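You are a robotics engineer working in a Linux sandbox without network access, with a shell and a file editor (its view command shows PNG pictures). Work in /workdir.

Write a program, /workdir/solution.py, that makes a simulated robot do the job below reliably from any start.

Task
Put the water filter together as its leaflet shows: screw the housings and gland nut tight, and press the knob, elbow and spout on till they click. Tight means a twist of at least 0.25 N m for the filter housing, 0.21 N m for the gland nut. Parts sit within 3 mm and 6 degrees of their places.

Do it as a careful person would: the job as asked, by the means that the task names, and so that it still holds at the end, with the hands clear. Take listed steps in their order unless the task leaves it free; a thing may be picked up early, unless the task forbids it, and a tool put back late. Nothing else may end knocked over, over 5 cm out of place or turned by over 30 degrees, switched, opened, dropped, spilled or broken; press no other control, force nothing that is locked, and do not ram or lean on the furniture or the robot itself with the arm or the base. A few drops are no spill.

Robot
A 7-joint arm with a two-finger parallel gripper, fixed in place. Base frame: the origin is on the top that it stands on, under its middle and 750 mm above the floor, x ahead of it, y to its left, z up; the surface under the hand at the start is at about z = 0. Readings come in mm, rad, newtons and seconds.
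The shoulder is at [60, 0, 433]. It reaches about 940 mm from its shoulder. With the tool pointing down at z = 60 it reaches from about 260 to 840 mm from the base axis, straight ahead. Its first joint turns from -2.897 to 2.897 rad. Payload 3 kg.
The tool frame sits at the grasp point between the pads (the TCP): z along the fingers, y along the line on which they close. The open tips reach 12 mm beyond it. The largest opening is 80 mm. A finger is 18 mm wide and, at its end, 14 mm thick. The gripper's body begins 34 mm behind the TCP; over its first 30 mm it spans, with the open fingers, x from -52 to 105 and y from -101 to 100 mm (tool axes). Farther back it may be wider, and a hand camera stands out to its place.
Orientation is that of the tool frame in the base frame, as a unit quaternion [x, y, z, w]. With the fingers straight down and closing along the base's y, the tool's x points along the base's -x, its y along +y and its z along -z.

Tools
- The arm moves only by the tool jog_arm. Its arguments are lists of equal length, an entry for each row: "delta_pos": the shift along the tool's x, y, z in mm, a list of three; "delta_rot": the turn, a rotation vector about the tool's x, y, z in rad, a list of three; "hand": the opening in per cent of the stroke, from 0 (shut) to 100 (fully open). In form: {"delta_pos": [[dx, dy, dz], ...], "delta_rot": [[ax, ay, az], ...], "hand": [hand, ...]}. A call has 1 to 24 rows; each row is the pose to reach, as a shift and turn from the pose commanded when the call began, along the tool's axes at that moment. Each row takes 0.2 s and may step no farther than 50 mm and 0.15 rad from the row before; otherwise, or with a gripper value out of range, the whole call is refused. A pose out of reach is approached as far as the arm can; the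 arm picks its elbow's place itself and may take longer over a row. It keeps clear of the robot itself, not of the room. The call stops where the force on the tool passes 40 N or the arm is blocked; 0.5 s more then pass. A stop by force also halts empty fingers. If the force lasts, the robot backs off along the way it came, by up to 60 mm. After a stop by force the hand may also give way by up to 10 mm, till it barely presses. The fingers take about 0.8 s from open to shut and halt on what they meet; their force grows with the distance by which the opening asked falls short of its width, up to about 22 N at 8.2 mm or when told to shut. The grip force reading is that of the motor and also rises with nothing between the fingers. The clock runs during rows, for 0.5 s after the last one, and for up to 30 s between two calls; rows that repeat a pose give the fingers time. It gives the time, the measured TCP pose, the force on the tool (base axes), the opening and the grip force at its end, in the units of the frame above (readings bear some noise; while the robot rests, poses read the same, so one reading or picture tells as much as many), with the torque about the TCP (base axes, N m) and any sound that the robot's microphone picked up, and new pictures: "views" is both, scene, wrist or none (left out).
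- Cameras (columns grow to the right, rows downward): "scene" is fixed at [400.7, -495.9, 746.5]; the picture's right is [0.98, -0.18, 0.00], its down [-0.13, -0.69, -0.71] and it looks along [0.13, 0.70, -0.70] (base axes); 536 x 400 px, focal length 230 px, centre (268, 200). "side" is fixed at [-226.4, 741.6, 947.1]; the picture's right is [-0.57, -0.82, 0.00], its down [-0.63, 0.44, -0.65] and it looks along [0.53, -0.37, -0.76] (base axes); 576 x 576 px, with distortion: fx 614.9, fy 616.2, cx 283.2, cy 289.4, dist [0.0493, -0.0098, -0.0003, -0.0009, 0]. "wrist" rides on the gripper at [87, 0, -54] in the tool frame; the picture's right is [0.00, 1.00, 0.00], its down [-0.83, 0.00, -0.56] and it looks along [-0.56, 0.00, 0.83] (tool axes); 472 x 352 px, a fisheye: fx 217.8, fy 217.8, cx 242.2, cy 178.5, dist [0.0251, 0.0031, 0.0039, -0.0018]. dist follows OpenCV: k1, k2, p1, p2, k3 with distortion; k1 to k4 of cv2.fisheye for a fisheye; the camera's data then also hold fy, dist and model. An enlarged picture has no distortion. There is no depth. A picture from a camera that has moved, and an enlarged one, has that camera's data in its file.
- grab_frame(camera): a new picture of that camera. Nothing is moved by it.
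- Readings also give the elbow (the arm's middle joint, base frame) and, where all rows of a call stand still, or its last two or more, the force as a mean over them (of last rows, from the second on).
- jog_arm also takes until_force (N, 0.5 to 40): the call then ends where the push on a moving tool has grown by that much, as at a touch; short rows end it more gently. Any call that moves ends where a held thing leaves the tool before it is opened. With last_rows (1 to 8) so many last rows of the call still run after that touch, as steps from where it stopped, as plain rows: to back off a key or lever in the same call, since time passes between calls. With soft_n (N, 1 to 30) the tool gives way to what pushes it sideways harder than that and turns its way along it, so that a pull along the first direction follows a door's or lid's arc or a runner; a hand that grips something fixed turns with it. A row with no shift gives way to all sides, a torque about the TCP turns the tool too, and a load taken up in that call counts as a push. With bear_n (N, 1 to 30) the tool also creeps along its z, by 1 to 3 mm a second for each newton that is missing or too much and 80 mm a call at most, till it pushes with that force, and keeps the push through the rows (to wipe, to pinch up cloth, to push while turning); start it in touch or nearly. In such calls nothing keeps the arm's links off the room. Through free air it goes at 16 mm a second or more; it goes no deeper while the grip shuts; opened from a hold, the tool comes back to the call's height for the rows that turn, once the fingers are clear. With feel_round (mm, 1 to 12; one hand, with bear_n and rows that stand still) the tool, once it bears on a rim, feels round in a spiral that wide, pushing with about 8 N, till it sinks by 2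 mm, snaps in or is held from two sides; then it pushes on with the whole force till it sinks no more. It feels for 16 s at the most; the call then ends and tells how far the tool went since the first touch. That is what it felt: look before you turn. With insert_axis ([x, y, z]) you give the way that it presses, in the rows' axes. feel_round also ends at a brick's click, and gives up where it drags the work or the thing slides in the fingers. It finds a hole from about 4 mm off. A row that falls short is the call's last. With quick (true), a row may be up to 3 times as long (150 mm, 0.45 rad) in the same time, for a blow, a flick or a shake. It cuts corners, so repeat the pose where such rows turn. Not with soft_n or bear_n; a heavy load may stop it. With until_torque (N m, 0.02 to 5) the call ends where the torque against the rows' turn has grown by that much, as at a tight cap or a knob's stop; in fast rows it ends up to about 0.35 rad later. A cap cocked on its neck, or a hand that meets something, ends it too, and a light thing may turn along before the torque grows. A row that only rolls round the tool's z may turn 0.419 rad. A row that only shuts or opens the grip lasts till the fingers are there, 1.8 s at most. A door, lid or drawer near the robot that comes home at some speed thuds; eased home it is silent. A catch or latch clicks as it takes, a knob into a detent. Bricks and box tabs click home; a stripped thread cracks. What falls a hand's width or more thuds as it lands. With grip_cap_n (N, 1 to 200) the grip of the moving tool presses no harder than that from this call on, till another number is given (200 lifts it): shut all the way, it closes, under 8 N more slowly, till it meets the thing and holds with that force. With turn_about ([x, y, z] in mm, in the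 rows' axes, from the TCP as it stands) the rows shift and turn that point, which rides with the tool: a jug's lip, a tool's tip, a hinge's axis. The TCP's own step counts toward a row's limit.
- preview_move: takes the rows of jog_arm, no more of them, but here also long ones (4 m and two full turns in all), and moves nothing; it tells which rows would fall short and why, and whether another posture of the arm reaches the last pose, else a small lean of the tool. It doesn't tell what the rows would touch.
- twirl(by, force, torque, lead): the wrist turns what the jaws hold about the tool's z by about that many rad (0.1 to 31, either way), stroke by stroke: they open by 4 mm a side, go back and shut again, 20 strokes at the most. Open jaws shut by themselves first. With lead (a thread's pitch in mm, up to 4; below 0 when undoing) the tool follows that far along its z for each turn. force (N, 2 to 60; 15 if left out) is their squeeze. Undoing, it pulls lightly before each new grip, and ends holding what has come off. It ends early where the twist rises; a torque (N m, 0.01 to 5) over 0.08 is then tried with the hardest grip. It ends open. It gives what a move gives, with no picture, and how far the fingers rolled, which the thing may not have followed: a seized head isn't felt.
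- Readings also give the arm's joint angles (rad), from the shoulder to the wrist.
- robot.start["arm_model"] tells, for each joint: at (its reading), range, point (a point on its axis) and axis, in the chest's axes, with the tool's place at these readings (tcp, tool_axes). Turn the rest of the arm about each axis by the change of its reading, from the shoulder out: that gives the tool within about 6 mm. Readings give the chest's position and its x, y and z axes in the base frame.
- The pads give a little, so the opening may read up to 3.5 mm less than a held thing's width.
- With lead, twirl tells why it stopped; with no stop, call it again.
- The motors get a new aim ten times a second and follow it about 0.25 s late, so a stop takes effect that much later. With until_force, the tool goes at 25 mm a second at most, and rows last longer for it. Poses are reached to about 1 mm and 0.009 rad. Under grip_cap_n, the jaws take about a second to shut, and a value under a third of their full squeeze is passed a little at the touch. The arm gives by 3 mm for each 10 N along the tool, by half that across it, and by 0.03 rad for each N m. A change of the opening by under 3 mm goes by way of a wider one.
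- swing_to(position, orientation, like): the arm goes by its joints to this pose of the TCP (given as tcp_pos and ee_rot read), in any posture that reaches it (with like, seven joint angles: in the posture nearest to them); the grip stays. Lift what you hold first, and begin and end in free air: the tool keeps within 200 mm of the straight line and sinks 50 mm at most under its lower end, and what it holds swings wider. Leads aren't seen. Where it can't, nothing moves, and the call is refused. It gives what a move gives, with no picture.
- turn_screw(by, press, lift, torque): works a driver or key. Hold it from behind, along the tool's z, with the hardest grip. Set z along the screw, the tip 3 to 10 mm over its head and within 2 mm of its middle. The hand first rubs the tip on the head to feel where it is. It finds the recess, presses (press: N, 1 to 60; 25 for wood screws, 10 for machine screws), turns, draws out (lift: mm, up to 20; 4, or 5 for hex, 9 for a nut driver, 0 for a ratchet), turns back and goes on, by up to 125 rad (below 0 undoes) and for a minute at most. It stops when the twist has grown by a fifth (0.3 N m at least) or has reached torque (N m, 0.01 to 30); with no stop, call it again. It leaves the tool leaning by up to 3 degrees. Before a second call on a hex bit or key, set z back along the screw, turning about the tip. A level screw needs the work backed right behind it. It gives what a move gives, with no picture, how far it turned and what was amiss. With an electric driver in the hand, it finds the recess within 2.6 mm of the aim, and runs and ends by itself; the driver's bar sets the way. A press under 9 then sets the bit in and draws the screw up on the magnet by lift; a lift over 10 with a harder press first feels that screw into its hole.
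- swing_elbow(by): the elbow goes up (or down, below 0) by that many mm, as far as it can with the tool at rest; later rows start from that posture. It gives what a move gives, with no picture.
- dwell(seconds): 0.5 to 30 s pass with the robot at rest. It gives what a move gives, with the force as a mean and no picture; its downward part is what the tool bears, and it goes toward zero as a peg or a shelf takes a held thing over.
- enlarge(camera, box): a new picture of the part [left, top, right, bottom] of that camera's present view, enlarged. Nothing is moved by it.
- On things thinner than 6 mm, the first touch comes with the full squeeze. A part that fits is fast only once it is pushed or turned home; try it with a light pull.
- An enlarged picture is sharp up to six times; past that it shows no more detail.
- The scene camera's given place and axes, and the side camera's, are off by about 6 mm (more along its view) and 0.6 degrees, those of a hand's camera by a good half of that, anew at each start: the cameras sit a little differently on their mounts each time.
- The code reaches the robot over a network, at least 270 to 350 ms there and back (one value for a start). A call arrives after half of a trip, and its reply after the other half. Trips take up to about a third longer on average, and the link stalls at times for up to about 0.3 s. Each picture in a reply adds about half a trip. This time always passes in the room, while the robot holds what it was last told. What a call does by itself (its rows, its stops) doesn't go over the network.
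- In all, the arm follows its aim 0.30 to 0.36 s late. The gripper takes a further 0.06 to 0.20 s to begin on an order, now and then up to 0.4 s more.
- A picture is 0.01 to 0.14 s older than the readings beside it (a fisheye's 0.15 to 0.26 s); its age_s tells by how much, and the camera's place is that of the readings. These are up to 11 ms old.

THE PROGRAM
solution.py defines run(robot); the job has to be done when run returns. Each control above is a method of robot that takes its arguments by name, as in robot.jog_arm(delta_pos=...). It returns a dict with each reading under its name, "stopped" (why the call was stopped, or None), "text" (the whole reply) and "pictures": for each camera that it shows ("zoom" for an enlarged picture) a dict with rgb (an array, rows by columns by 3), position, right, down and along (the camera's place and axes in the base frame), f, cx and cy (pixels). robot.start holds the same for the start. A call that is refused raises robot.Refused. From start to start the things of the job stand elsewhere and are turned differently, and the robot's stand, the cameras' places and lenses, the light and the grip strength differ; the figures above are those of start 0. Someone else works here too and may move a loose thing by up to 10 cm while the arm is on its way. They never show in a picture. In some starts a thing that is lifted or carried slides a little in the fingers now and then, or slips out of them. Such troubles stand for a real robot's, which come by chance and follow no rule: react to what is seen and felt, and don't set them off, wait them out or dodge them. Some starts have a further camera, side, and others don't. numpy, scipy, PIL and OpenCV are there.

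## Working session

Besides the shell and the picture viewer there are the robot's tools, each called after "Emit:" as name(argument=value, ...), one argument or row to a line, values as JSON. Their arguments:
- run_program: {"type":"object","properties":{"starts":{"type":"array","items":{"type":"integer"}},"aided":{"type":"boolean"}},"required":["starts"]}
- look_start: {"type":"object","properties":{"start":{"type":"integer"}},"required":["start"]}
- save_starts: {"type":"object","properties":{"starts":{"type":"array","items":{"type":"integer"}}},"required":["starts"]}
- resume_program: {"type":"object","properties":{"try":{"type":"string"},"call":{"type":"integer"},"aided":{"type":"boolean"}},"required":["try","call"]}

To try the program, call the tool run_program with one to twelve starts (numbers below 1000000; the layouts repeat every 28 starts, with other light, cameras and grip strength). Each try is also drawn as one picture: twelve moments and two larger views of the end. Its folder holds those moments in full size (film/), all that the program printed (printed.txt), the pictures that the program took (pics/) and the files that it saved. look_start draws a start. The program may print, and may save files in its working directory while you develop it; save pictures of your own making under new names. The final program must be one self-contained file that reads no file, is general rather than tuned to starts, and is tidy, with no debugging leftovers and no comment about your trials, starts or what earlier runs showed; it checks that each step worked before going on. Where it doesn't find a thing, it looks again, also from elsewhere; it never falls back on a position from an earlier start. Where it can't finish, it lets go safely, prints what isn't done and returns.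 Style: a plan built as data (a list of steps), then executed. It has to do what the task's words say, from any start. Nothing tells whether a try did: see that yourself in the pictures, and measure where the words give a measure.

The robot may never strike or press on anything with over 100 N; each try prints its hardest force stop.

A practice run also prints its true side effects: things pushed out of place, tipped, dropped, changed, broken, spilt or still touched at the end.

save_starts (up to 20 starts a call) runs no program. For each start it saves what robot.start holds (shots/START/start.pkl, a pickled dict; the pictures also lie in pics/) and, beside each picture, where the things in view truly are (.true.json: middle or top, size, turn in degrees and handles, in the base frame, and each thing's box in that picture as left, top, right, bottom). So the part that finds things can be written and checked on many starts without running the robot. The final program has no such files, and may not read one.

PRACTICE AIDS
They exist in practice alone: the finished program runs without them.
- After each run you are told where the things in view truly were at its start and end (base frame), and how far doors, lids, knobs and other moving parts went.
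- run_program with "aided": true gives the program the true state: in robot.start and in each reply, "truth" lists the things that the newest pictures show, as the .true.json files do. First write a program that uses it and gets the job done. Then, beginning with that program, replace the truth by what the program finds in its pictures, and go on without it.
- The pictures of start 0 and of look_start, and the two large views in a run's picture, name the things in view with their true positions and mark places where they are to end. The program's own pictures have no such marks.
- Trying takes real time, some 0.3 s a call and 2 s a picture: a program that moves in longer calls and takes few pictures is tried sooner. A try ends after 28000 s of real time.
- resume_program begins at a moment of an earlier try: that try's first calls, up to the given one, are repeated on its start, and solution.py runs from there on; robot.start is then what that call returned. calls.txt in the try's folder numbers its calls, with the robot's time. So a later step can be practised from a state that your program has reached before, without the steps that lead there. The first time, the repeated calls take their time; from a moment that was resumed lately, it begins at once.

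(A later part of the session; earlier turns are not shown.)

```bash
cd /workdir && cat src/70_grips.py && cat src/30_parts.py
```

```text
# ---------------------------------------------------------------- choosing grips

LIFT, HOVER = 75.0, 19.0
NEW_GRIP = 10.0           # what it costs to set a part down on the way


@dataclass
class Seat:
    """Where a part goes on the base or the board."""
    on: str
    pose: np.ndarray
    let_go: float = 0.0   # how far above that the fingers leave it
    entry: float = 0.0    # how far above that again it may first touch,
    rim: float = 0.0      # and meets the last rim that it has to pass


STANDS = {ELBOW: Seat("board", shift(*ELBOW_HOLDER, 10), 0, 16, 16), SPOUT: Seat("board", shift(*SPOUT_HOLDER, 10), 0, 34, 34)}
ON_THE_TABLE = Seat("", np.eye(4))


@dataclass
class Goal:
    """The poses that would do for a part in the hand, what each costs later on, and the seat that they are for."""
    poses: np.ndarray
    seat: Seat
    extra: np.ndarray = 0.0
    holds: list = None    # where the part's usual holds are not to be used

    @property
    def rise(self):
        return max(self.seat.entry + HOVER, 60)


@dataclass
class Choice:
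    cost: float
    hold: Hold
    pose: np.ndarray      # the part's pose, spun about its axis to suit the hold
    carry: Carry
    goal: Goal


def ways_out(tools, rise, slant=0.0):
    """For tool poses (n, 4, 4): paths upward, square to the line on which the fingers close, or back along the fingers."""
    closing = tools[:, :3, 1]
    direction = unit((1 - slant) * (Z - closing[:, 2:] * closing) - slant * tools[:, :3, 2])
    return shift(direction[:, None] * np.linspace(0, rise, 4).T[..., None]) @ tools[:, None]


def workable(tools, rise, solids, opening, extra=0.0, slant=0.0, **limits):
    """The stations for those tool poses that point down and close nearly level."""
    slope = np.abs(tools[:, 2, 1])
    extra = extra + np.where((slope < 0.6) & (tools[:, 2, 2] < -0.35), 15 * slope, np.inf)
    return stations(ways_out(tools, rise, slant), solids, opening, extra, **limits)


def holds_as_it_lies(part, solids):
    """The best holds from above across any piece of the part that lies fairly level."""
    found, pieces = [], part.solids()
    leans = (turn(Y, np.arange(-24, 25, 12) * DEG)[:, None] @ DOWN @ headings(2)).reshape(-1, 4, 4)
    for piece in (piece for piece in pieces if abs(piece.pose[2, 2]) < 0.85):
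        (radius, _, half), others = piece.half, [other for other in pieces if other is not piece]
        places = shift([(x, 0, z) for x in np.arange(-half - 6, half + 7, 2 + half / 15) for z in np.arange(-4, 16, 1.5)])
        tools = (shift(piece.pose[:3, 3]) @ turn(Z, heading(piece.pose[:3, 2])) @ places[:, None] @ leans).reshape(-1, 4, 4)
        axis = apply(inverse(tools), apply(piece.pose, on_axis(*np.arange(-half, half))))
        covered = ((np.abs(axis[..., 0]) < 8) & (np.abs(axis[..., 2] - 2.5) < 7.5)).sum(-1)
        tools, covered = tools[covered > 2], covered[covered > 2]
        costs = 30 / covered + np.linalg.norm(tools[:, :3, 3] - part.middle, axis=-1) / 5 + 20 * (1 + tools[:, 2, 2])
        for spare, dearer in ((Hold.spare, 0), (4.0, 8)):
            fingers = np.concatenate([hand_balls(2 * radius + gap)[len(HAND_BALLS):] for gap in (2, spare)])
            totals = costs + hand_cost(tools, solids, 2 * radius + spare)
            totals[clearance(apply(tools, fingers[:, :3]), fingers[:, 3], others) < 0] = np.inf
            found += [Hold(inverse(part.pose) @ tools[k], 2 * radius, costs[k] + dearer, spare)
                      for k in unlike(tools[:, :3, :3].reshape(-1, 9) * 4, totals, 6)]
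    return sorted(found, key=lambda hold: hold.cost)


def loaded_hand(kind, grip, width):
    """Spheres that fill the hand and the part that it holds, in the tool frame."""
    return np.concatenate([hand_balls(width), np.column_stack([apply(inverse(grip), kind.balls[:, :3]), kind.balls[:, 3]])])


def choose(part, goal, solids, toll, rng):
    """The best way to take the part up and carry it to the goal; None if there is none.
    `toll` gives what it costs to get the empty hand to postures."""
    def tolled(picks):
        return sorted((replace(pick, cost=pick.cost + toll(pick.joints[-1])) for pick in picks), key=lambda pick: pick.cost)

    def options(hold):
        picks = workable(poses @ hold.tool, LIFT, solids, hold.opening)
        if not picks and (part.kind not in STANDS or part.pose[2, 2] < 0.7):
            picks = workable(poses @ hold.tool, LIFT, solids, hold.opening, 2.0, slant=1.0)
        places = picks and workable(goal.poses @ hold.tool, goal.rise, solids, hold.opening, goal.extra)
        pairs = [(pick, place) for pick in tolled(picks)[:80] for place in places[:80]]
        ends = np.reshape([[pick.joints[-1], place.joints[-1]] for pick, place in pairs], (-1, 14))
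        costs = hold.cost + travel(ends[:, :7], ends[:, 7:]) + [pick.cost + place.cost for pick, place in pairs]
        return [(costs[k] + 1.5 * rank, hold, *pairs[k]) for rank, k in enumerate(unlike(ends, costs, 8))]

    poses = part.pose @ (part.kind.spins if goal.holds is None else headings(1))
    untried, queue, best = list(part.kind.holds if goal.holds is None else goal.holds), [], None
    for _ in range(30):
        while untried and untried[0].cost + 7 < min([np.inf if best is None else best.cost] + [option[0] for option in queue]):
            queue = sorted(queue + options(untried.pop(0)), key=lambda option: option[0])
        if not queue or (best and best.cost < queue[0][0] + 2):
            break
        _, hold, pick, place = queue.pop(0)
        family = tolled(stations(pick.poses[None], solids, hold.opening))
        family = [pick] + [replace(other, index=pick.index) for other in family[::len(family) // 24 + 1]]
        carry = carrying(family, place, solids, loaded_hand(part.kind, hold.tool, hold.width), rng)
        if carry and (not best or hold.cost + carry.cost < best.cost):
            best = Choice(hold.cost + carry.cost, hold, poses[pick.index], carry, goal)
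    return best


def priced(kind, goal, rests, solids):
    """The rests, each pose with what it costs to bring the part on from there to the goal, by any number of new grips."""
    goals = [goal, *rests]
    poses, ends = np.concatenate([each.poses for each in goals]), np.cumsum([len(each.poses) for each in goals])
    extra = np.concatenate([each.extra + np.zeros(len(each.poses)) for each in goals])
    table, there = np.full((len(kind.holds), len(poses)), np.inf), np.arange(len(poses)) < ends[0]
    rises = np.where(there, goal.rise, LIFT)
    for row, hold in zip(table, kind.holds):
        for station in workable(poses @ hold.tool, rises, solids, hold.opening, most=len(poses), each=1):
            row[station.index] = station.cost
    onward = np.where(there, 0, np.inf)
    for _ in range(6):
        in_hand = (table + onward).min(1) + [hold.cost for hold in kind.holds]
        onward = np.where(there, 0, NEW_GRIP + extra + (table + in_hand[:, None]).min(0))
    return [replace(rest, extra=costs) for rest, costs in zip(rests, np.split(onward, ends)[1:])]


def choose_drag(part, room, toll):
    """The station on which the shut fingertips best draw a low part into the open; None if there is none.
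    Its path comes down, goes back along the drag, and rises."""
    if part.pose[2, 2] > 0.7 and part.kind.middle[2] > 10:
        return None
    solids, centres, radii = room.obstacles(part), apply(part.pose, part.kind.balls[:, :3]), part.kind.balls[:, 3]
    around = [solid for solid in STAND + solids if solid.pose[2, 3] + solid.half[2] > (centres[:, 2] - radii).min() + 3]
    ways = 45 * headings(12)[:, :3, 0]
    now, *later = (clearance(centres + share * ways[:, None], radii, around) for share in (0, 0.2, 0.5, 1))
    costs = -np.minimum(later[-1], 25) - room.handiness(part.middle * (1, 1, 0) + ways, part)
    costs[np.min(later, 0) < np.minimum(now, 0) - 0.5] = np.inf
    tops = np.concatenate([crest(solid) for solid in part.solids()])
    tops = tops[unlike(tops / 12, np.linalg.norm(tops - part.middle, axis=-1) / 5 - tops[:, 2], 6)]
    leans = turn(Y, np.array([0, 20, -20, 40, -40, 55, -55]) * DEG) @ DOWN
    edges = np.column_stack([-9 * np.sign(leans[:, 2, 0].round(2)), np.zeros(7), np.full(7, 12.0)])
    tools = (shift(tops)[:, None, None] @ headings(12)[:, None] @ leans @ shift(-edges)).reshape(-1, 4, 4)
    tools = tools[clearance(apply(tools, hand_balls(0)[:, :3]), hand_balls(0)[:, 3], part.solids()) > -1.5]
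    for way in ways[np.argsort(costs)[:min(np.isfinite(costs).sum(), 3)]]:
        steps = np.outer((1, 1, 1, 0.5, 0, 0, 0), way) + np.outer((1, 0.5, 0, 0, 0, 0.5, 1), LIFT * Z)
        extra = 8 * (1 + tools[:, 2, 2]) + 3 * np.abs(tools[:, :3, 0] @ unit(way))
        found = stations(shift(steps) @ tools[:, None], solids, 0, extra)
        if found:
            return min(found, key=lambda station: station.cost + toll(station.joints[-1]))
    return None


def crest(solid):
    """Points along the top of a cylinder."""
    (radius, _, half), axis = solid.half, solid.pose[:3, 2]
    if abs(axis[2]) > 0.7:
        return apply(solid.pose, headings(8)[:, :3, 0] * max(radius - 3, 0) + half * np.sign(axis[2]) * Z)
    return apply(solid.pose, on_axis(*np.linspace(-0.8, 0.8, 5) * half)) + radius * unit(Z - axis[2] * axis)


def choose_strokes(thread, pose, solids, toll, drift=0 * Z):
    """The hold, the station and the angle of the strokes that turn a part best; None if there are none.
    A stroke may also take the part along by `drift`."""
    best = (np.inf, None)
    for span in thread.spans:
        for hold in thread.holds:
            if best[0] > hold.cost + 9 / span + 2:
                turns = headings(120)[:, None] @ turn(Z, np.linspace(0, span, 7))
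                tools = shift(np.linspace(drift, 0 * Z, 7)) @ pose @ turns @ hold.tool
                paths = np.concatenate([tools, ways_out(tools[:, -1], LIFT)[:, 1:]], 1)
                for station in stations(paths, solids, hold.opening, most=40):
                    cost = hold.cost + 9 / span + station.cost + toll(station.joints[-1])
                    best = min(best, (cost, (hold, station, span)), key=lambda pair: pair[0])
    return best[1]


# ---------------------------------------------------------------- the kit and the room

@dataclass
class Mark:
    """A round spot of colour that a thing shows, the points at which it may be centred, and what is around it."""
    colour: str
    radius: float
    points: list
    around: str = "wood"


@dataclass
class Hold:
    """A way to hold a part: the tool's pose in the part's frame, the width held, and how awkward it is."""
    tool: np.ndarray
    width: float
    cost: float
    spare: float = 13.0   # by how much the fingers open wider than the part

    @property
    def opening(self):
        return self.width + self.spare


@dataclass(eq=False)
class Kind:
    """A kind of thing, with its foot at the origin and z up, as it sits when it is on."""
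    solids: list          # the room that it takes up
    shape: list           # its edges and colours
    marks: list
    rests: np.ndarray     # how it can rest on a level surface
    holds: list = ()
    symmetric: bool = True
    on_its_side: list = None      # its edges and colours when it lies, where it mirrors other things then

    def __post_init__(self):
        self.outline = Outline(self.shape)
        self.side_outline = Outline(self.on_its_side) if self.on_its_side else self.outline
        self.balls = np.concatenate([fill(solid) for solid in self.solids])
        centres, radii = self.balls[:, :3], self.balls[:, 3:]
        self.middle = ((centres - radii).min(0) + (centres + radii).max(0)) / 2
        self.size = (np.linalg.norm(centres - self.middle, axis=-1) + radii[:, 0]).max()
        self.spins, self.end_for_end = headings(36 if self.symmetric else 1), about(self.middle, turn(X, math.pi))
        self.holds = sorted((hold for hold in self.holds if self.clears_palm(hold)), key=lambda hold: hold.cost)

    def outline_at(self, pose):
        return self.side_outline if abs(pose[2, 2]) < 0.4 else self.outline

    def loaded(self, riders):
        """The same with other things on it, given as (kind, pose)."""
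        return replace(self, shape=self.shape + [solid.moved(pose) for kind, pose in riders for solid in kind.shape])

    def grounded(self, poses):
        """The poses, raised or lowered so that the thing just touches the table."""
        lowest = (apply(poses, self.balls[:, :3])[..., 2] - self.balls[:, 3]).min(-1)
        return up(-lowest, poses)

    def clears_palm(self, hold):
        return clearance(apply(hold.tool[None], HAND_BALLS[:, :3]), HAND_BALLS[:, 3], self.solids)[0] > 1


def holds(width, height, leans, cost=0.0, out=0.0, yaws=(0,), frame=np.eye(4), spare=Hold.spare):
    """Holds that close square to the z axis of a frame of the part, and lean to either side of it (degrees).
    The TCP is `out` from the axis on the side of the lean, so that the tips clear the table under a lying part."""
    return [Hold(frame @ shift(0, 0, height) @ turn(Z, yaw * DEG) @ shift(side * out, 0, 0) @ turn(Y, side * lean * DEG) @ DOWN,
                 width, cost + lean / 10, spare)
            for lean in leans for side in ((1, -1) if lean else (1,)) for yaw in yaws]


def from_below(width, length):
    """Holds on a short part that stands on its head, with which it can be laid on its side."""
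    return holds(width, 15, (0, 30, 45, 60), 4, 3, frame=shift(0, 0, length) @ turn(X, math.pi))


def fill(solid):
    """Spheres (x, y, z, radius) that roughly fill a solid."""
    radius, _, half = solid.half
    r = min(radius, half, 9.0)
    count = 1 if radius - r < 0.5 else 12
    ring = [((radius - r) * math.cos(a), (radius - r) * math.sin(a)) for a in np.arange(count) * math.tau / count]
    centres = [(x, y, z) for x, y in ring for z in np.linspace(r - half, half - r, int((half - r) / r + 1.9))]
    return np.column_stack([apply(solid.pose, centres), np.full(len(centres), r)])


def on_axis(*heights):
    return np.outer(heights, Z)


def headings(count):
    return turn(Z, np.arange(count) * math.tau / count)


def lying(height, sides=(1,)):
    """Poses on the side, with the axis at that height, in all headings."""
    return np.concatenate([headings(20) @ shift(0, 0, height) @ turn(X, side * math.pi / 2) for side in sides])


def standing_or_lying(radius):
    return np.concatenate([headings(1), lying(radius)])


def cartridge(colour):
    return Kind([post(0, 85, 17.7)],
                [post(81, 85, 17.7, "grey"), post(4, 81, 16.8, colour), post(0, 4, 17.7), disc(85, 5.3)],
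                [Mark("grey", 17, on_axis(85, 70)), Mark(colour, 16, on_axis(25, 43))], standing_or_lying(17.7),
                holds(33.6, 68, (0, 15, 30)) + holds(33.6, 68, (45, 60), 4) + holds(33.6, 43, (90,), 4))


def spout():
    arc = [(32.4 * (1 - math.cos(a)), 0, 115.85 + 32.4 * math.sin(a)) for a in np.linspace(0, math.pi, 13)]
    line = [(0, 0, 0), *arc, (64.8, 0, 87)]
    coarse = [line[0], *arc[::3], line[-1]]
    return Kind([rod(a, b, 5.5) for a, b in zip(coarse, coarse[1:])],
                [rod(a, b, 5, "chrome" if min(a[2], b[2]) > 120 else None, a is line[0]) for a, b in zip(line, line[1:])],
                [Mark("chrome", 6, arc[::3])], lying(5, (-1, 1)),
                holds(10, 125, (0, 15, 30), yaws=(0, 180), frame=shift(1.5, 0, 0))
                + holds(10, 75, (50, 65), 6, 10.3, (90, 270)), symmetric=False)


def elbow():
    solids = [post(16.5, 40, 8, "grey"), post(0, 16.5, 5, "grey"), rod((0, 0, 30.5), (22.6, 0, 30.5), 7.5, "grey"),
              rod((22.6, 0, 30.5), (25, 0, 30.5), 5.9, "blue")]
    over_all, level = shift(8.5, 0, 0), turn(Y, math.pi / 2)
    upright = holds(16, 33, (0, 15, 25, 35), yaws=(0, 180), frame=shift(2, 0, 0))
    slanting = holds(33, 32.3, (35, 45, 55), 4, 7.3, (90, 270), over_all)
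    flat = [hold for width, height, frame in ((33, 30.5, over_all), (40, 0, shift(0, 0, 20) @ level))
            for leans, out, cost in (((90,), 5.2, 0), ((90,), 8.2, 4), ((65, 115), 7.2, 3))
            for hold in holds(width, height, leans, cost, out, (90, 270), frame)]
    return Kind(solids, solids, [Mark("grey", 10, [(3, 0, 28), (0, 0, 20), (10, 0, 30)])], lying(8, (-1, 1)),
                upright + slanting + flat, symmetric=False)


RING = Kind([post(0, 4, 27.5)], [post(0, 4, 27.5, "red"), disc(4, 22.5)], [Mark("red", 27, on_axis(4))], headings(1),
            holds(55, 10.7, (0,)) + holds(55, 11.3, (15,), 1) + holds(55, 12.5, (30,), 1) + holds(55, 12.6, (0,), 5))
HOUSING = Kind([post(0, 116, 27.6), post(116, 120, 24)],
               [post(105, 115.6, 27.3, "blue"), disc(120, 23.5, "blue"), post(19, 105, 26.4), post(0, 19, 27.6, "blue")],
               [Mark("blue", 27, on_axis(120, 105, 90, 75, 60, 45, 30, 15))], standing_or_lying(27.6),
               holds(54.6, 104, (0, 15)) + holds(54.6, 106, (30,), 1, 3) + holds(54.6, 106, (45, 60), 4, 3)
               + holds(52.8, 60, (90,), 4))
SPINDLE = Kind([post(0, 18, 7), post(18, 44, 3.5)], [post(0, 18, 7, "brass"), post(18, 44, 3.5, "brass")],
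               [Mark("brass", 7, on_axis(10, 18))], standing_or_lying(7),
               holds(7, 37, (0, 16, 30)) + holds(7, 38, (45, 60), 4, 8.5) + holds(14, 12, (90,), 4, 6.5))
NUT = Kind([post(0, 14, 15.5)],
           [disc(14, 15.3, "chrome"), post(0, 14, 15.3), disc(14, 4), disc(0, 15.3, "chrome", facing=-1), disc(0, 11, facing=-1)],
           [Mark("chrome", 15, on_axis(13))], standing_or_lying(15.5),
           holds(30.6, 15, (0, 12, 20, 30)) + holds(30.6, 15, (42,), 2) + holds(30.6, 15, (50, 60), 4) + holds(30.6, 10, (50,), 6)
           + holds(30.6, 12, (45, 60), 6, 3) + holds(30.6, 7, (90,), 4, 1.5) + from_below(30.6, 14),
           on_its_side=[post(0, 14, 15.3, "chrome")])
KNOB = Kind([post(0, 19, 14)], [post(0, 15.5, 14, "blue"), disc(19, 11.2, "blue"), disc(0, 3.6, facing=-1)],
            [Mark("blue", 14, on_axis(12))], standing_or_lying(14),
            holds(28, 15.5, (0, 16, 30)) + holds(28, 12, (45, 60), 4, 3) + holds(28, 9, (90,), 4, 3) + from_below(28, 19))
ELBOW, SPOUT = elbow(), spout()

# The short parts look much the same either way up, but for these circles.
FACES = {NUT: replace(NUT, shape=[disc(14, 4), disc(11.5, 4, facing=-1), disc(0, 11, facing=-1)], on_its_side=None),
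         KNOB: replace(KNOB, shape=[disc(19, 11.2), disc(0, 3.6, facing=-1)])}

BASE_TOP = 32.0
BOSSES = [(-100.0, 0.0), (-18.0, 0.0), (64.0, 0.0)]
INLET, VALVE, OUTLET = (-162.0, 0.0), (140.0, -26.0), (140.0, 30.0)
BASE_SOLIDS = ([post(48.5, 64, 5.3, "blue", at) for at in BOSSES]
               + [post(32, 48, 9.75, "blue", INLET), box((-185, 185), (-55, 55), (0, BASE_TOP), "grey", 4),
                  post(32, 50.5, 10.7, "grey", VALVE), post(32, 50.5, 9.6, "grey", OUTLET)]
               + [post(32, 48.5, 22, "grey", at) for at in BOSSES])
BASE_SHAPE = ([post(48.5, 62, 5.3, "blue", at) for at in BOSSES] + BASE_SOLIDS[3:7]
              + [post(32, 47, 22, "grey", at) for at in BOSSES] + [disc(48, 5.3, at=INLET)])
BASE_RIM = np.array([(u, v, 16) for u in np.linspace(-185, 185, 25) for v in np.linspace(-55, 55, 8)])
BASE = Kind(BASE_SOLIDS, BASE_SHAPE, [Mark("blue", 5.3, [(*at, 56) for at in BOSSES[:2]], "grey")], headings(72), symmetric=False)

RING_STANDS, ELBOW_HOLDER, SPOUT_HOLDER = [(-80, -82), (0, -82), (80, -82)], (-60, 83), (75, 83)
BOARD_SOLIDS = [box((-115, 115), (-117.5, 117.5), (0, 10), "brown", 1), post(10, 26, 11, "brown", ELBOW_HOLDER),
                post(10, 18, 13.9, "brown", (-74, 3.5)), post(10, 44, 13, "brown", SPOUT_HOLDER)]
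BOARD = Kind(BOARD_SOLIDS + [post(10, top, radius, "brown", at) for at in RING_STANDS for top, radius in ((18, 27), (21, 21.5))],
             BOARD_SOLIDS + [disc(26, 5.3, at=ELBOW_HOLDER)],
             [Mark("red", 27, [(*at, 22) for at in RING_STANDS[:2]])], headings(72), symmetric=False)
BOARD_SPOTS = [(x, y, 10) for x in (-15, 25, 65) for y in (-15, 15)]
PEDESTALS = [(*at, 21) for at in RING_STANDS]      # on which the hand can lean far over a small part
HOLDERS = {RING: [shift(*at, 18) for at in RING_STANDS], SPOUT: [shift(*SPOUT_HOLDER, 10) @ turn(Z, math.pi)]}
FULL_BOARD = BOARD.loaded([(RING, pose) for pose in HOLDERS[RING]])

LEAFLET_FACE = shift(0, -96, 0) @ turn(X, -30 * DEG)
LEAFLET = Kind([box((-212, 212), (-2, 60), (0, 307)).moved(LEAFLET_FACE), box((-212, 212), (-96, 98), (0, 4))],
               [box((-210, 210), (0, 3), (0, 305), "grey").moved(LEAFLET_FACE)], [], headings(1), symmetric=False)
TABLE = box((-2000, 2000), (-2000, 2000), (-100, 0))
WALL = box((-2000, 2000), (420, 600), (0, 2000))


@dataclass(eq=False)
class Thing:
    name: str
    kind: Kind
    pose: np.ndarray = None
    score: float = 0.0    # how well the last pictures bore the pose out
    on: "Thing" = None    # what it has been put on, and moves with

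    @property
    def middle(self):
        return apply(self.pose, self.kind.middle)

    def solids(self):
        return [] if self.pose is None else [solid.moved(self.pose) for solid in self.kind.solids]
```

View /workdir/tmp/a.png

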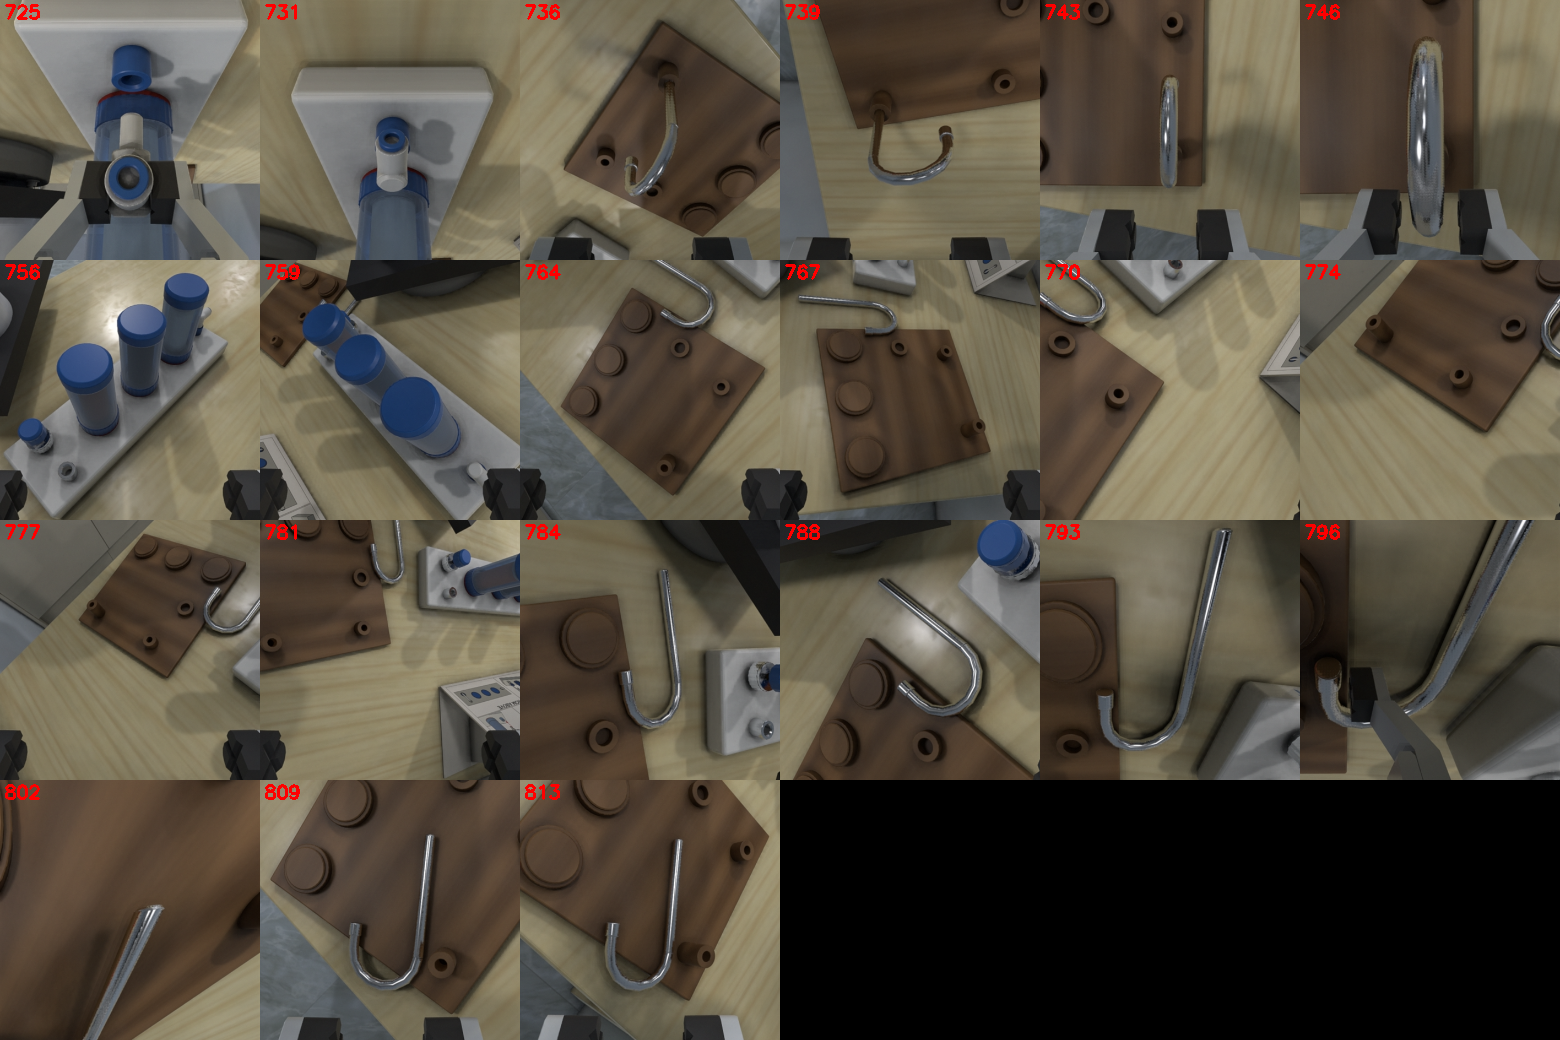

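View /workdir/tmp/b.png

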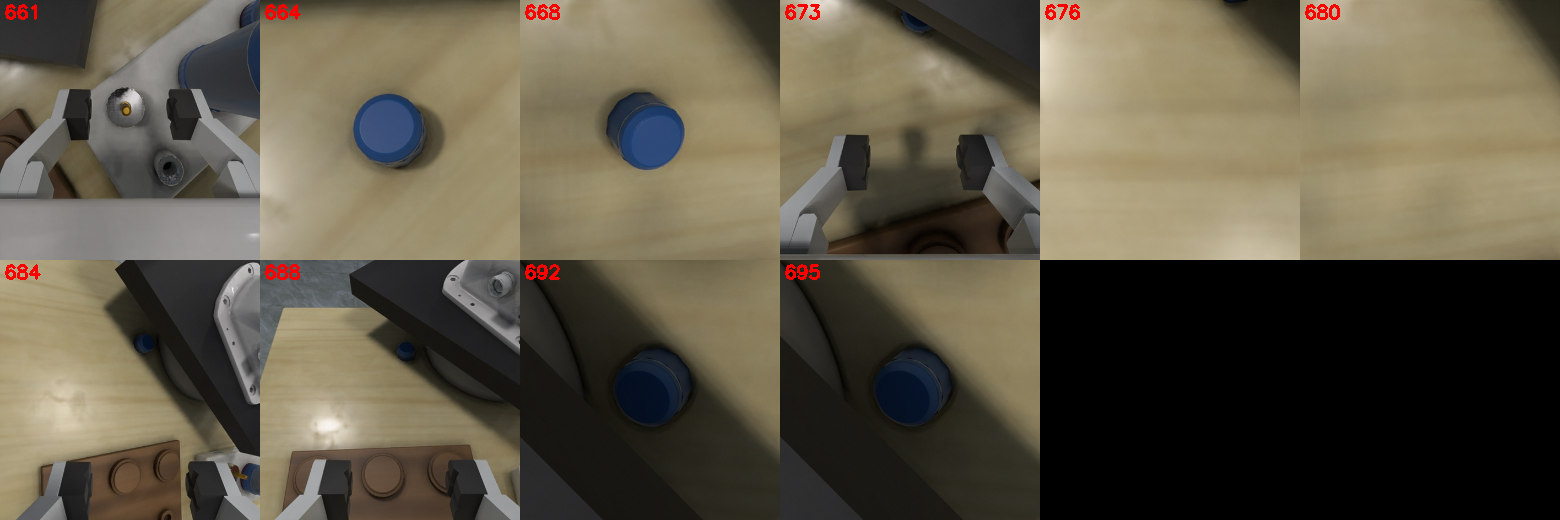

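```bash
cd /workdir && cat tmp/fx.py && cat src/50_planner.py && cat src/47_room.py | head -130
```

```text
import sys; sys.path.insert(0,'/workdir/dev')
from data import *
def lean(h): return round(math.degrees(math.acos(np.clip(-h.tool[2,2],-1,1))))
def fitter(d):
    room,by=state(d); room.board.kind=BOARD; room.home=room.base.pose
    f=Fitter.__new__(Fitter); f.room=room; f.shunned=[]; f.rested=[]; f.held=None
    class A: joints=d['joints']
    class Sc: rng=np.random.default_rng(0)
    f.arm=A; f.scout=Sc; f.aside_at=[]
    return f,room,by
def seat_of(n): return next(s.seat for s in PLAN if s.part==n)
def places(goal,p,solids): return [f'{lean(h)}w{h.width}:{pl[0].cost:.0f}' for h in p.kind.holds for pl in [workable(goal.poses@h.tool,goal.rise,solids,h.opening,goal.extra)] if pl]


# ---------------------------------------------------------------- planning postures and ways

LOW_CLUTTER = box((-2000, 2000), (-2000, 2000), (-500, 70))      # where unknown things may stand


@dataclass
class Station:
    """A short path of the tool, from where it works out to free air, with joints for each pose."""
    index: int
    poses: np.ndarray
    joints: np.ndarray
    cost: float


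def posture_cost(q, solids, balls):
    """How cramped each posture is; infinite where it may not be taken."""
    cost = np.full(len(q), np.inf)
    valid = joint_room(q) > 0.03
    if valid.any():
        q = q[valid]
        room, own = arm_gaps(q, solids, balls)
        room = room.min(-1)
        tight = (6 * np.exp(-(room - 12) / 12) + 6 * np.exp(-(own - 7) / 10) + 4 * np.exp(-joint_room(q) / 0.12)
                 + 6 * np.exp(-joint_room(q) / 0.04) + 3 * np.exp(-(q[:, 3] - 0.6) / 0.2)
                 + q[:, 2] ** 2 * (0.8 + 2 * np.exp(-np.abs(q[:, 1]) / 0.15)))
        cost[valid] = np.where((room > 12) & (own > 7), tight, np.inf)
    return cost


def hand_cost(poses, solids, gap):
    """How cramped the hand is at each pose; infinite where it would touch."""
    balls, body = hand_balls(gap), len(HAND_BALLS)
    centres = apply(poses, balls[:, :3])
    back = gaps(centres[:, :body], balls[:body, 3], solids + STAND[:2])
    tips = gaps(centres[:, body:], balls[body:, 3], solids + [ROUND_PLATE, STAND[1]])
    cost = (8 * np.exp(-(back - 3) / 5) + 3 * np.exp(-tips / 3)).sum(-1)
    return np.where((back.min(-1) > 3) & (tips.min(-1) > 0.3), cost, np.inf)


def ranks(groups):
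    """For each entry, how many entries of the same group come before it."""
    order = np.argsort(groups, kind="stable")
    return (np.arange(len(groups)) - np.searchsorted(groups[order], groups[order]))[np.argsort(order)]


def stations(paths, solids, gap, extra=0.0, most=160, each=160):
    """The best ways for the arm to run any of the paths (n, k, 4, 4), cheapest first: so many at most, in all and for each."""
    cost = np.zeros(len(paths)) + extra
    for poses in (paths[:, :1], paths):
        free = np.flatnonzero(np.isfinite(cost))
        if len(free):
            cost[free] += hand_cost(poses[free].reshape(-1, 4, 4), solids, gap).reshape(len(free), -1).max(-1) / 2
    free = np.flatnonzero(np.isfinite(cost))
    if not len(free):
        return []
    balls = hand_balls(gap)[::3]
    q, index = postures(paths[free, 0], int(np.clip(900 // len(free), 24, 120)))
    index = free[index]
    track, worst = q[:, None], posture_cost(q, solids, balls)
    for k in range(1, paths.shape[1] + 1):
        total, spare = worst + cost[index], 4 if k < paths.shape[1] else 1
        keep = np.argsort(total)[:np.isfinite(total).sum()]
        keep = keep[ranks(index[keep]) < spare * each][:spare * most]
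        track, worst, index = track[keep], worst[keep], index[keep]
        if k < paths.shape[1] and len(keep):
            track = np.concatenate([track, follow(track[:, -1], paths[index, k])[:, None]], 1)
            worst = np.maximum(worst, posture_cost(track[:, -1], solids, balls))
    return [Station(i, paths[i], joints, c + cost[i]) for i, joints, c in zip(index, track, worst)]


def travel(a, b):
    """A measure of the way between postures."""
    return np.linalg.norm(a - b, axis=-1)


def route(start, goal, solids, balls, rng):
    """Postures to pass through from start to goal, along straight lines of the joints; None if there are none."""
    def slack(q):
        hand = gaps(apply(link_frames(q)[:, 7], balls[:, :3]), balls[:, 3], solids + STAND[:2] + [LOW_CLUTTER])
        return np.column_stack([hand, *arm_gaps(q, solids, balls)])

    ends = np.array([start, goal])
    given = slack(ends) - 1.5
    wanted = np.append(np.full(given.shape[1] - 1, 28), 16)

    def clear(q):
        grown = given + 30 * travel(q[:, None], ends)[..., None]
        return (slack(q) > np.minimum(grown.min(1), wanted)).all(-1)

    def joined(a, b):
        q = np.linspace(a, b, int(travel(a, b) / 0.03) + 9)[1:]
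        return clear(q[4::8]).all() and clear(q).all()

    if joined(start, goal):
        return [goal]
    for spread in (0.35, 0.7, 1.2):
        share = np.clip(rng.uniform(-0.3, 1.3, (700, 1)), 0, 1)
        q = start + share * (goal - start) + rng.normal(0, spread, (700, 7)) * rng.uniform(0.2, 1, (700, 1))
        q = np.clip(q, LOW + 0.1, HIGH - 0.1)
        nodes = np.concatenate([ends, q[clear(q)][:160]])
        toll = 0.3 + np.maximum(link_frames(nodes)[:, 7, 2, 3] - 250, 0) / 250
        rest = 1.6 * travel(nodes, goal)
        queue, parent, tests = [(0.0, 0.0, 0, 0)], {}, 0
        while queue and tests < 500:
            _, spent, node, before = heapq.heappop(queue)
            tests += node not in parent
            if node in parent or (node and not joined(nodes[before], nodes[node])):
                continue
            parent[node] = before
            if node == 1:
                way = [1]
                while parent[way[0]]:
                    way.insert(0, parent[way[0]])
                return list(nodes[way])
            for other, cost in enumerate(spent + travel(nodes, nodes[node]) + toll):
                heapq.heappush(queue, (cost + rest[other], cost, other, node))
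    return None


def legs(start, goal):
    """Split a line of the joints into legs along which the tool keeps near its chord."""
    tool = link_frames(np.linspace(start, goal, 9))[:, 7, :3, 3]
    bow = np.linalg.norm(tool - np.linspace(tool[0], tool[-1], 9), axis=-1).max()
    if bow < 110 and tool[:, 2].min() > min(tool[0, 2], tool[-1, 2]) - 30:
        return [goal]
    middle = (start + goal) / 2
    return legs(start, middle) + legs(middle, goal)


def rows_along(start, way):
    """Tool poses, close enough to be rows, along the joint lines from start through the way."""
    q = np.concatenate([np.linspace(a, b, 40) for a, b in zip([start, *way], way)])
    poses = link_frames(q)[:, 7]
    steps = np.maximum(apart(poses[:-1], poses[1:], 250) / 30, np.abs(np.diff(q, axis=0)).max(-1) / 0.13)
    done = np.concatenate([[0], np.cumsum(steps)])
    marks = np.linspace(0, done[-1], int(done[-1]) + 2)[1:]
    return link_frames(np.stack([np.interp(marks, done, column) for column in q.T], -1))[:, 7]


@dataclass
class Carry:
    """Rows that take a held part from over one station to over another."""
    cost: float
    pick: Station
    rows: np.ndarray
    place: Station


def carrying(picks, place, solids, balls, rng):
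    """The best carry to a place from any of the picks, which differ only in the arm's posture; None if there is none.
    A jogged arm chooses its own elbow, so each posture is followed along the rows."""
    way = route(picks[0].joints[-1], place.joints[-1], solids, balls, rng)
    if way is None:
        return None
    rows, q = rows_along(picks[0].joints[-1], way), np.array([pick.joints[-1] for pick in picks])
    track = np.array([q := follow(q, pose) for pose in [*rows, *place.poses[::-1]]])
    cramp = posture_cost(track.reshape(-1, 7), solids, balls[::3]).reshape(len(track), -1)
    costs = (place.cost - posture_cost(place.joints, solids, balls[::3]).max() + cramp[len(rows):].max(0)
             + 0.5 * cramp[:len(rows)].max(0) + 0.05 * len(rows) + [pick.cost for pick in picks])
    return Carry(costs.min(), picks[costs.argmin()], rows, place) if np.isfinite(costs.min()) else None


def unlike(postures, costs, count):
    """The indices of the cheapest few postures that differ well from one another."""
    chosen, costs = [], np.array(costs, float)
    while len(chosen) < count and np.isfinite(costs).any():
        chosen.append(costs.argmin())
        costs[travel(postures, postures[chosen[-1]]) < 0.9] = np.inf
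    return chosen


# ---------------------------------------------------------------- what is where

REACH = 900.0
LOST, LIKELY, SURE = 0.15, 0.42, 0.55
TILTS = [np.eye(4), *shift(0, 0, 4) @ turn(headings(6)[:, :3, 0], 25 * DEG)]


class Room:
    """The things of the job, each with the pose at which it was last seen."""

    def __init__(self, parts):
        self.base, self.board, self.leaflet = Thing("filter base", BASE), Thing("board", FULL_BOARD), Thing("leaflet", LEAFLET)
        self.parts = parts
        self.things = [self.base, self.board, self.leaflet] + parts
        self.walls = []
        self.home = None      # where the base stood at first
        self.spots = []       # places on the table at which parts have stood

    def riders(self, carrier):
        return [part for part in self.parts if part.on is carrier]

    def move(self, thing, pose):
        for part in self.riders(thing):
            part.pose = pose @ inverse(thing.pose) @ part.pose
        thing.pose = pose

    def solids(self, *without):
        return [solid for thing in self.things if thing not in without for solid in thing.solids()]

    def in_sight(self, *without):
        """The solids that can hide something."""
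        return STAND + self.solids(*without)

    def obstacles(self, *without):
        return [TABLE] + self.walls + self.solids(*without)

    def floors(self, thing):
        """The solids that the thing may rest on."""
        return [TABLE] + (self.base.solids() + self.board.solids() if thing in self.parts else [])

    def in_reach(self, point):
        return np.linalg.norm((point - SHOULDER)[:2]) < REACH and all(wall.distance(point) > 20 for wall in self.walls)

    def space(self, spots, part):
        """How far it is from places on the table to anything that stands up."""
        return gaps(spots[:, None] + np.outer((20, 70), Z), 0, self.in_sight(part, self.board), 130).min(-1)

    def handiness(self, spots, part):
        """How well the hand can get at a part in these places."""
        return self.space(spots, part) - np.abs(np.linalg.norm((spots - SHOULDER)[:, :2], axis=-1) - 450) / 4

    def settle(self, thing, pose, views):
        """The best fit near a pose, as (score, pose); a part that is seen from two sides may also prove to be tilted."""
        kind, others = thing.kind, self.in_sight(thing)
        level = fit(kind, pose, views, others)
        fits, middle = [(score(kind, level, views, others), level)], apply(level, kind.middle)
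        if thing in self.parts and sum(view.shows(middle) for view in views) > 1:
            for tilt in TILTS if len(views) == 2 and 0.25 < fits[0][0] < 0.75 else TILTS[:1]:
                tilted = fit(kind, shift(middle) @ tilt @ shift(-middle) @ level, views, others, ANY_WAY)
                tilted = fit(kind, tilted, views, others, ANY_WAY, 3)
                gap = clearance(apply(tilted[None], kind.balls[:, :3]), kind.balls[:, 3], self.floors(thing))[0]
                if -3 < gap < 4:
                    fits.append((score(kind, tilted, views, others) - 0.04, up(max(-gap, 0), tilted)))
        return max(fits, key=lambda pair: pair[0])

    def locate(self, carrier, views, widely=False):
        """Set right the pose of the base or the board, going by it and by all that is on it."""
        riders = self.riders(carrier)
        kind = carrier.kind.loaded([(part.kind, inverse(carrier.pose) @ part.pose) for part in riders])
        others, starts = self.in_sight(carrier, *riders), [carrier.pose]

        def homed(pose):
            for _ in range(4):
                pose, before = fit(kind, pose, views, others, NEARBY), pose
                if apart(pose, before) < 2:
                    break
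            return pose

        if widely:
            places = shift([(x, y, 0) for x in range(-100, 101, 10) for y in range(-100, 101, 10)])
            poses = (carrier.pose @ places[:, None] @ turn(Z, np.arange(-25, 26, 5) * DEG)).reshape(-1, 4, 4)
            scores = np.concatenate([rough_scores(kind, some, views) for some in np.array_split(poses, 100)])
            starts += [fit(kind, pose, views, others, reach=10) for pose in poses[np.argsort(-scores)[:5]]]
        fits = [fit(kind, homed(pose), views, others, NEARBY, 2.5) for pose in starts]
        scores = [score(kind, pose, views, others) - 0.08 * (k > 0) for k, pose in enumerate(fits)]
        carrier.score = max(scores)
        self.move(carrier, fits[np.argmax(scores)])

    def free(self, thing, pose, decoys):
        """Whether the place is not another part's, the leaflet's or a decoy's."""
        middle = apply(pose, thing.kind.middle)
        rivals = [solid for other in self.parts if other is not thing for solid in other.solids()]
        return thing not in self.parts or (all(solid.distance(middle) > 0 for solid in rivals)
                                           and all(solid.distance(middle) > 8 for solid in self.leaflet.solids())
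                                           and all(np.linalg.norm(middle - place) > 25 for place in decoys))

    def search(self, thing, views, within=None, decoys=()):
        """Put the thing at its most likely place in the pictures; tells whether there is one."""
        def best(poses):
            poses = [pose for pose in poses if self.free(thing, pose, decoys)][:8]
            poses += [pose @ thing.kind.end_for_end for pose in poses if thing.kind.symmetric and pose[2, 2] < 0.5]
            fits = [self.settle(thing, pose, views) for pose in poses]
            return max((pair for pair in fits if pair[0] > LIKELY and self.free(thing, pair[1], decoys)),
                       key=lambda pair: pair[0], default=None)

        holders = [] if self.board.pose is None else [self.board.pose @ pose for pose in HOLDERS.get(thing.kind, [])]
        found = best(holders) or best([thing.pose] * (thing.pose is not None) + guesses(
            thing.kind, views, self.in_sight(thing), self.floors(thing), within or self.in_reach))
        if found and thing.kind in FACES:
            found = max(found, self.settle(thing, found[1] @ thing.kind.end_for_end, views),
                        key=lambda pair: pair[0] + score(FACES[thing.kind], pair[1], views, self.in_sight(thing), shade=1))
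        thing.score = found[0] if found else 0.0
        if found:
            self.move(thing, found[1])
        return bool(found)

    def search_leaflet(self, views):
        places = shift([(u, v, 0) for u in range(-240, 241, 15) for v in range(200, 370, 12)])
        poses = (self.base.pose @ places[:, None] @ turn(Z, np.arange(-16, 17, 4) * DEG)).reshape(-1, 4, 4)
        views = [view for view in views if view.shows(apply(self.base.pose, (0, 220, 60)), -60)] or views
        scores = np.concatenate([rough_scores(LEAFLET, some, views) for some in np.array_split(poses, 24)])
        self.leaflet.pose = fit(LEAFLET, fit(LEAFLET, poses[scores.argmax()], views, STAND, reach=14), views, STAND)
        self.walls = [WALL.moved(self.base.pose)]
```

```bash
cd /workdir && cat src/20_kinematics.py && cat dev/layouts.py
```

```text
# ---------------------------------------------------------------- the robot's shape and joints

SHOULDER = np.array([60.0, 0.0, 433.0])
LINKS = [(0, 0, 0), (0, 0, -1), (0, 316, 1), (82.5, 0, 1), (-82.5, 384, -1), (0, 0, 1), (88, 0, 1)]
LOW = np.array([-2.862, -1.728, -2.862, 0.105, -2.862, -0.576, -3.648])
HIGH = np.array([2.862, 1.728, 2.862, 3.037, 2.862, 3.124, 2.077])
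WRIST_TO_TCP = 207.0
STROKE = 80.0
DOWN = turn(Y, math.pi)
CAMERA = shift(87, 0, -53.6) @ turn(Y, -34.17 * DEG) @ turn(Z, math.pi / 2)

STAND = [box((-200, 146), (-136, 211), (70, 100)), post(0, 70, 95), post(100, 1300, 30, at=(-160, 168)),
         post(100, 200, 72, at=(60, 0)), box((-95, 60), (-70, 70), (100, 185)), post(200, 433, 60, at=(60, 0))]
ROUND_PLATE = box((-207, 153), (-143, 218), (63, 107))      # where the controller lets no finger go
KEEP_OFF = 25.0       # the room that the controller keeps between the hand and the robot's own column

ARM_BALLS = np.array([  # link, centre in the link's frame, radius
    (1, 0, -75, 0, 58), (1, 0, -30, 0, 60), (1, 0, -35, -70, 56),
    (2, 0, 0, 30, 60), (2, 0, 0, 75, 58), (2, 0, -65, 35, 56), (2, 0, -120, 0, 58), (2, 0, -170, 0, 58),
    (3, 0, 0, -60, 56), (3, 0, 0, -105, 58), (3, 82, 60, 0, 54), (3, 82, 20, 0, 55), (3, 40, 25, -35, 55),
    (4, 0, 0, 20, 55), (4, 0, 0, 60, 54), (4, -82, 100, 0, 57), (4, -82, 60, 0, 55), (4, -40, 35, 25, 55),
    (5, 0, 30, 0, 50), (5, 0, 78, 0, 50), (5, 0, 0, -225, 57), (5, 0, 45, -180, 46), (5, 0, 72, -135, 35),
    (5, 0, 85, -95, 33), (5, 0, 92, -55, 35),
    (6, 0, 0, 5, 50), (6, 88, 35, 0, 46), (6, 88, 0, 0, 46), (6, 88, -22, 0, 45), (6, 45, 10, 5, 47)], float)
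ARM_LINK = ARM_BALLS[:, 0].astype(int)

HAND_BALLS = np.array(
    [(0, y, -54, 20) for y in np.linspace(-81, 81, 9)]
    + [(0, y, z, 24) for y in np.linspace(-76, 78, 7) for z in (-72, -90)]
    + [(x, y, -40, 6) for y in np.linspace(-92, 92, 13) for x in (-14, 14)]
    + [(-41, y, z, 12) for y in (-4, 4) for z in (-58, -70)]
    + [(-50, y, z, 3) for y in (-13, 13) for z in (-49, -64, -79)]
    + [(93, 0, -66, 15), (42, 0, -89, 9), (57, 0, -83, 9), (72, 0, -76, 9)]
    + [(x, y, z, 2) for x, z in ((76, -62), (97, -51), (109, -70), (91, -81)) for y in (-11, 11)]
    + [(0, 0, -138, 46), (-14, -64, -131, 24), (14, -64, -131, 24), (0, 90, -115, 15)]
    + [(33 * math.cos(a), 33 * math.sin(a), -121, 12) for a in np.arange(8) * math.tau / 8], float)
FINGER_BALLS = np.array(
    [(x, y, z, 2) for x in (-7, 7) for y in (2, 12) for z in (-4, 9.7)] + [(0, 7, 3, 7), (0, 2, 9.7, 2), (0, 12, 9.7, 2)]
    + [(x, 12.5, -15, 6.5) for x in (-4, 4)] + [(x, 18, -28, 7.5) for x in (-4, 4)], float)


def hand_balls(gap):
    """Spheres (x, y, z, radius) that fill the hand, in the tool frame, at this opening."""
    finger = FINGER_BALLS + (0, gap / 2, 0, 0)
    return np.concatenate([HAND_BALLS, finger, finger * (1, -1, 1, 1)])


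def hand_solids(gap):
    """What of the hand can stand in its camera's way, in the tool frame."""
    finger = [box((-10, 10), (gap / 2, gap / 2 + 15), (-10, 12.5)), box((-12, 12), (gap / 2 + 3, gap / 2 + 26), (-36, -8))]
    return [box((-24, 24), (-102, 102), (-100, -33))] + finger + [solid.moved(turn(Z, math.pi)) for solid in finger]


def spin(angle):
    c, s = np.cos(angle), np.sin(angle)
    R = np.zeros(np.shape(angle) + (3, 3))
    R[..., 0, 0], R[..., 0, 1], R[..., 1, 0], R[..., 1, 1], R[..., 2, 2] = c, -s, s, c, 1
    return R


def link_frames(q):
    """Poses of the seven links and of the tool, for joint readings (..., 7)."""
    angles = np.asarray(q, float) * (1, 1, 1, -1, 1, -1, 1) + (0, 0, 0, 0, 0, math.pi, 0)
    T, frames = shift(SHOULDER), []
    for i, (a, d, quarter) in enumerate(LINKS):
        joint = shift(np.zeros(angles.shape[:-1] + (3,)) + (a, 0, d))
        joint[..., :3, :3] = spin(angles[..., i])
        T = T @ LINK_TWIST[quarter] @ joint
        frames.append(T)
    return np.stack(frames + [T @ FLANGE], -3)


LINK_TWIST = {quarter: turn(X, quarter * math.pi / 2) for quarter in (-1, 0, 1)}
FLANGE = shift(0, 0, WRIST_TO_TCP) @ turn(Z, math.pi)


def postures(T, count=48):
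    """All joint settings that reach the tool poses T (n, 4, 4), and the index of the pose for each."""
    q7 = np.linspace(LOW[6] + 0.06, HIGH[6] - 0.06, count) + np.zeros((len(T), 1))
    tip = LINK_TWIST[1][:3, :3]
    R7 = (T[:, :3, :3] * (-1, -1, 1))[:, None]
    R6 = R7 @ spin(-q7) @ tip.T
    wrist = T[:, None, :3, 3] - WRIST_TO_TCP * R7[..., 2] - 88 * R6[..., 0]
    back = np.einsum("...ji,...j->...i", R6, SHOULDER - wrist)
    upper, fore = math.hypot(316, 82.5), math.hypot(384, 82.5)
    cos4 = (upper ** 2 + fore ** 2 - (back ** 2).sum(-1)) / (2 * upper * fore)
    q4 = math.pi + math.atan2(82.5, 316) + math.atan2(82.5, 384) - np.arccos(np.clip(cos4, -1, 1))
    vx = 82.5 - 82.5 * np.cos(q4) + 316 * np.sin(q4)
    vy = -384 - 82.5 * np.sin(q4) - 316 * np.cos(q4)
    sin5 = back[..., 2] / vx
    solvable = (np.abs(cos4) < 1) & (np.abs(sin5) < 1)
    index = np.nonzero(solvable)[0]
    R6, back, q4, q7, vx, vy, sin5 = (a[solvable] for a in (R6, back, q4, q7, vx, vy, sin5))
    found = []
    for q5 in (np.arcsin(sin5), wrap(math.pi - np.arcsin(sin5))):
        bend = np.arctan2(vy, vx * np.cos(q5)) - np.arctan2(back[:, 1], back[:, 0])
        R3 = R6 @ spin(-bend) @ tip.T @ spin(-q5) @ tip @ spin(q4) @ tip.T
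        q1, q2 = np.arctan2(R3[:, 1, 2], R3[:, 0, 2]), np.arccos(np.clip(R3[:, 2, 2], -1, 1))
        q3, q6 = np.arctan2(R3[:, 2, 1], -R3[:, 2, 0]), wrap(math.pi - bend - 1.3) + 1.3
        found.append(np.stack([q1, q2, q3, q4, q5, q6, q7], -1))
        found.append(np.stack([wrap(q1 + math.pi), -q2, wrap(q3 + math.pi), q4, q5, q6, q7], -1))
    q, index = np.concatenate(found), np.tile(index, 4)
    allowed = (joint_room(q) > 0) & (np.abs(q[:, 2]) < 1.8)
    return q[allowed], index[allowed]


def joint_room(q):
    return np.minimum(q - LOW, HIGH - q).min(-1)


def follow(q, target):
    """The least change of the joints q (n, 7) that takes the tool to a nearby pose; NaN if none does."""
    q, lost = np.nan_to_num(q), np.isnan(q).any(-1)
    for _ in range(4):
        frames = link_frames(q)
        tool, axes = frames[:, 7], frames[:, :7, :3, 2] * np.array([1, 1, 1, -1, 1, -1, 1])[:, None]
        J = np.concatenate([np.cross(axes, tool[:, None, :3, 3] - frames[:, :7, :3, 3]) / 300, axes], -1)
        twist = np.cross(tool[:, :3, :3], target[..., :3, :3], axis=-2).sum(-1) / 2
        error = np.concatenate([(target[..., :3, 3] - tool[:, :3, 3]) / 300, twist], -1)
        q += (J @ np.linalg.solve(np.swapaxes(J, 1, 2) @ J + 1e-4 * np.eye(6), error[..., None]))[..., 0]
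    q[lost | (np.abs(error).max(-1) > 0.003)] = np.nan
    return q


def arm_gaps(q, solids, balls):
    """For joints q (n, 7): the arm's gaps to the solids, and the gap of arm and hand to the robot itself."""
    frames = link_frames(q)
    links = frames[:, ARM_LINK - 1]
    centres = np.einsum("nkij,kj->nki", links[..., :3, :3], ARM_BALLS[:, 1:4]) + links[..., :3, 3]
    radii = ARM_BALLS[:, 4]
    moving, near, far = ARM_LINK >= 3, ARM_LINK <= 2, ARM_LINK >= 5
    outer = np.concatenate([centres[:, far], apply(frames[:, 7], balls[:, :3])], 1)
    outer_radii = np.concatenate([radii[far], balls[:, 3]])
    shunned = outer_radii + KEEP_OFF * np.repeat((0.3, 0.9), (far.sum(), len(balls)))
    own = np.minimum(clearance(centres[:, moving], radii[moving], STAND),
                     clearance(outer, outer_radii, STAND[2:]) - KEEP_OFF)
    for k in np.flatnonzero(near):
        own = np.minimum(own, (np.linalg.norm(outer - centres[:, k, None], axis=-1) - shunned - radii[k]).min(-1))
    return gaps(centres[:, moving], radii[moving], solids), own
import json,glob,pickle,numpy as np
def things(n):
    out=[]
    for f in sorted(glob.glob(f'/workdir/shots/{n}/pics/*.true.json')):
        d=json.load(open(f)); d=d if isinstance(d,list) else d.get('things',d)
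        for t in d:
            if not any(o['name']==t['name'] and np.linalg.norm(np.array(o['centre'])-t['centre'])<3 for o in out): out.append(t)
    return out
if __name__=='__main__':
    for n in range(28):
        s=pickle.load(open(f'/workdir/shots/{n}/start.pkl','rb'))
        T=things(n); b=[t for t in T if 'base' in t['name']]
        print(n,s['tcp_pos'],list(s['pictures']),len(T),[ (t.get('centre'),t['yaw']) for t in b])
```

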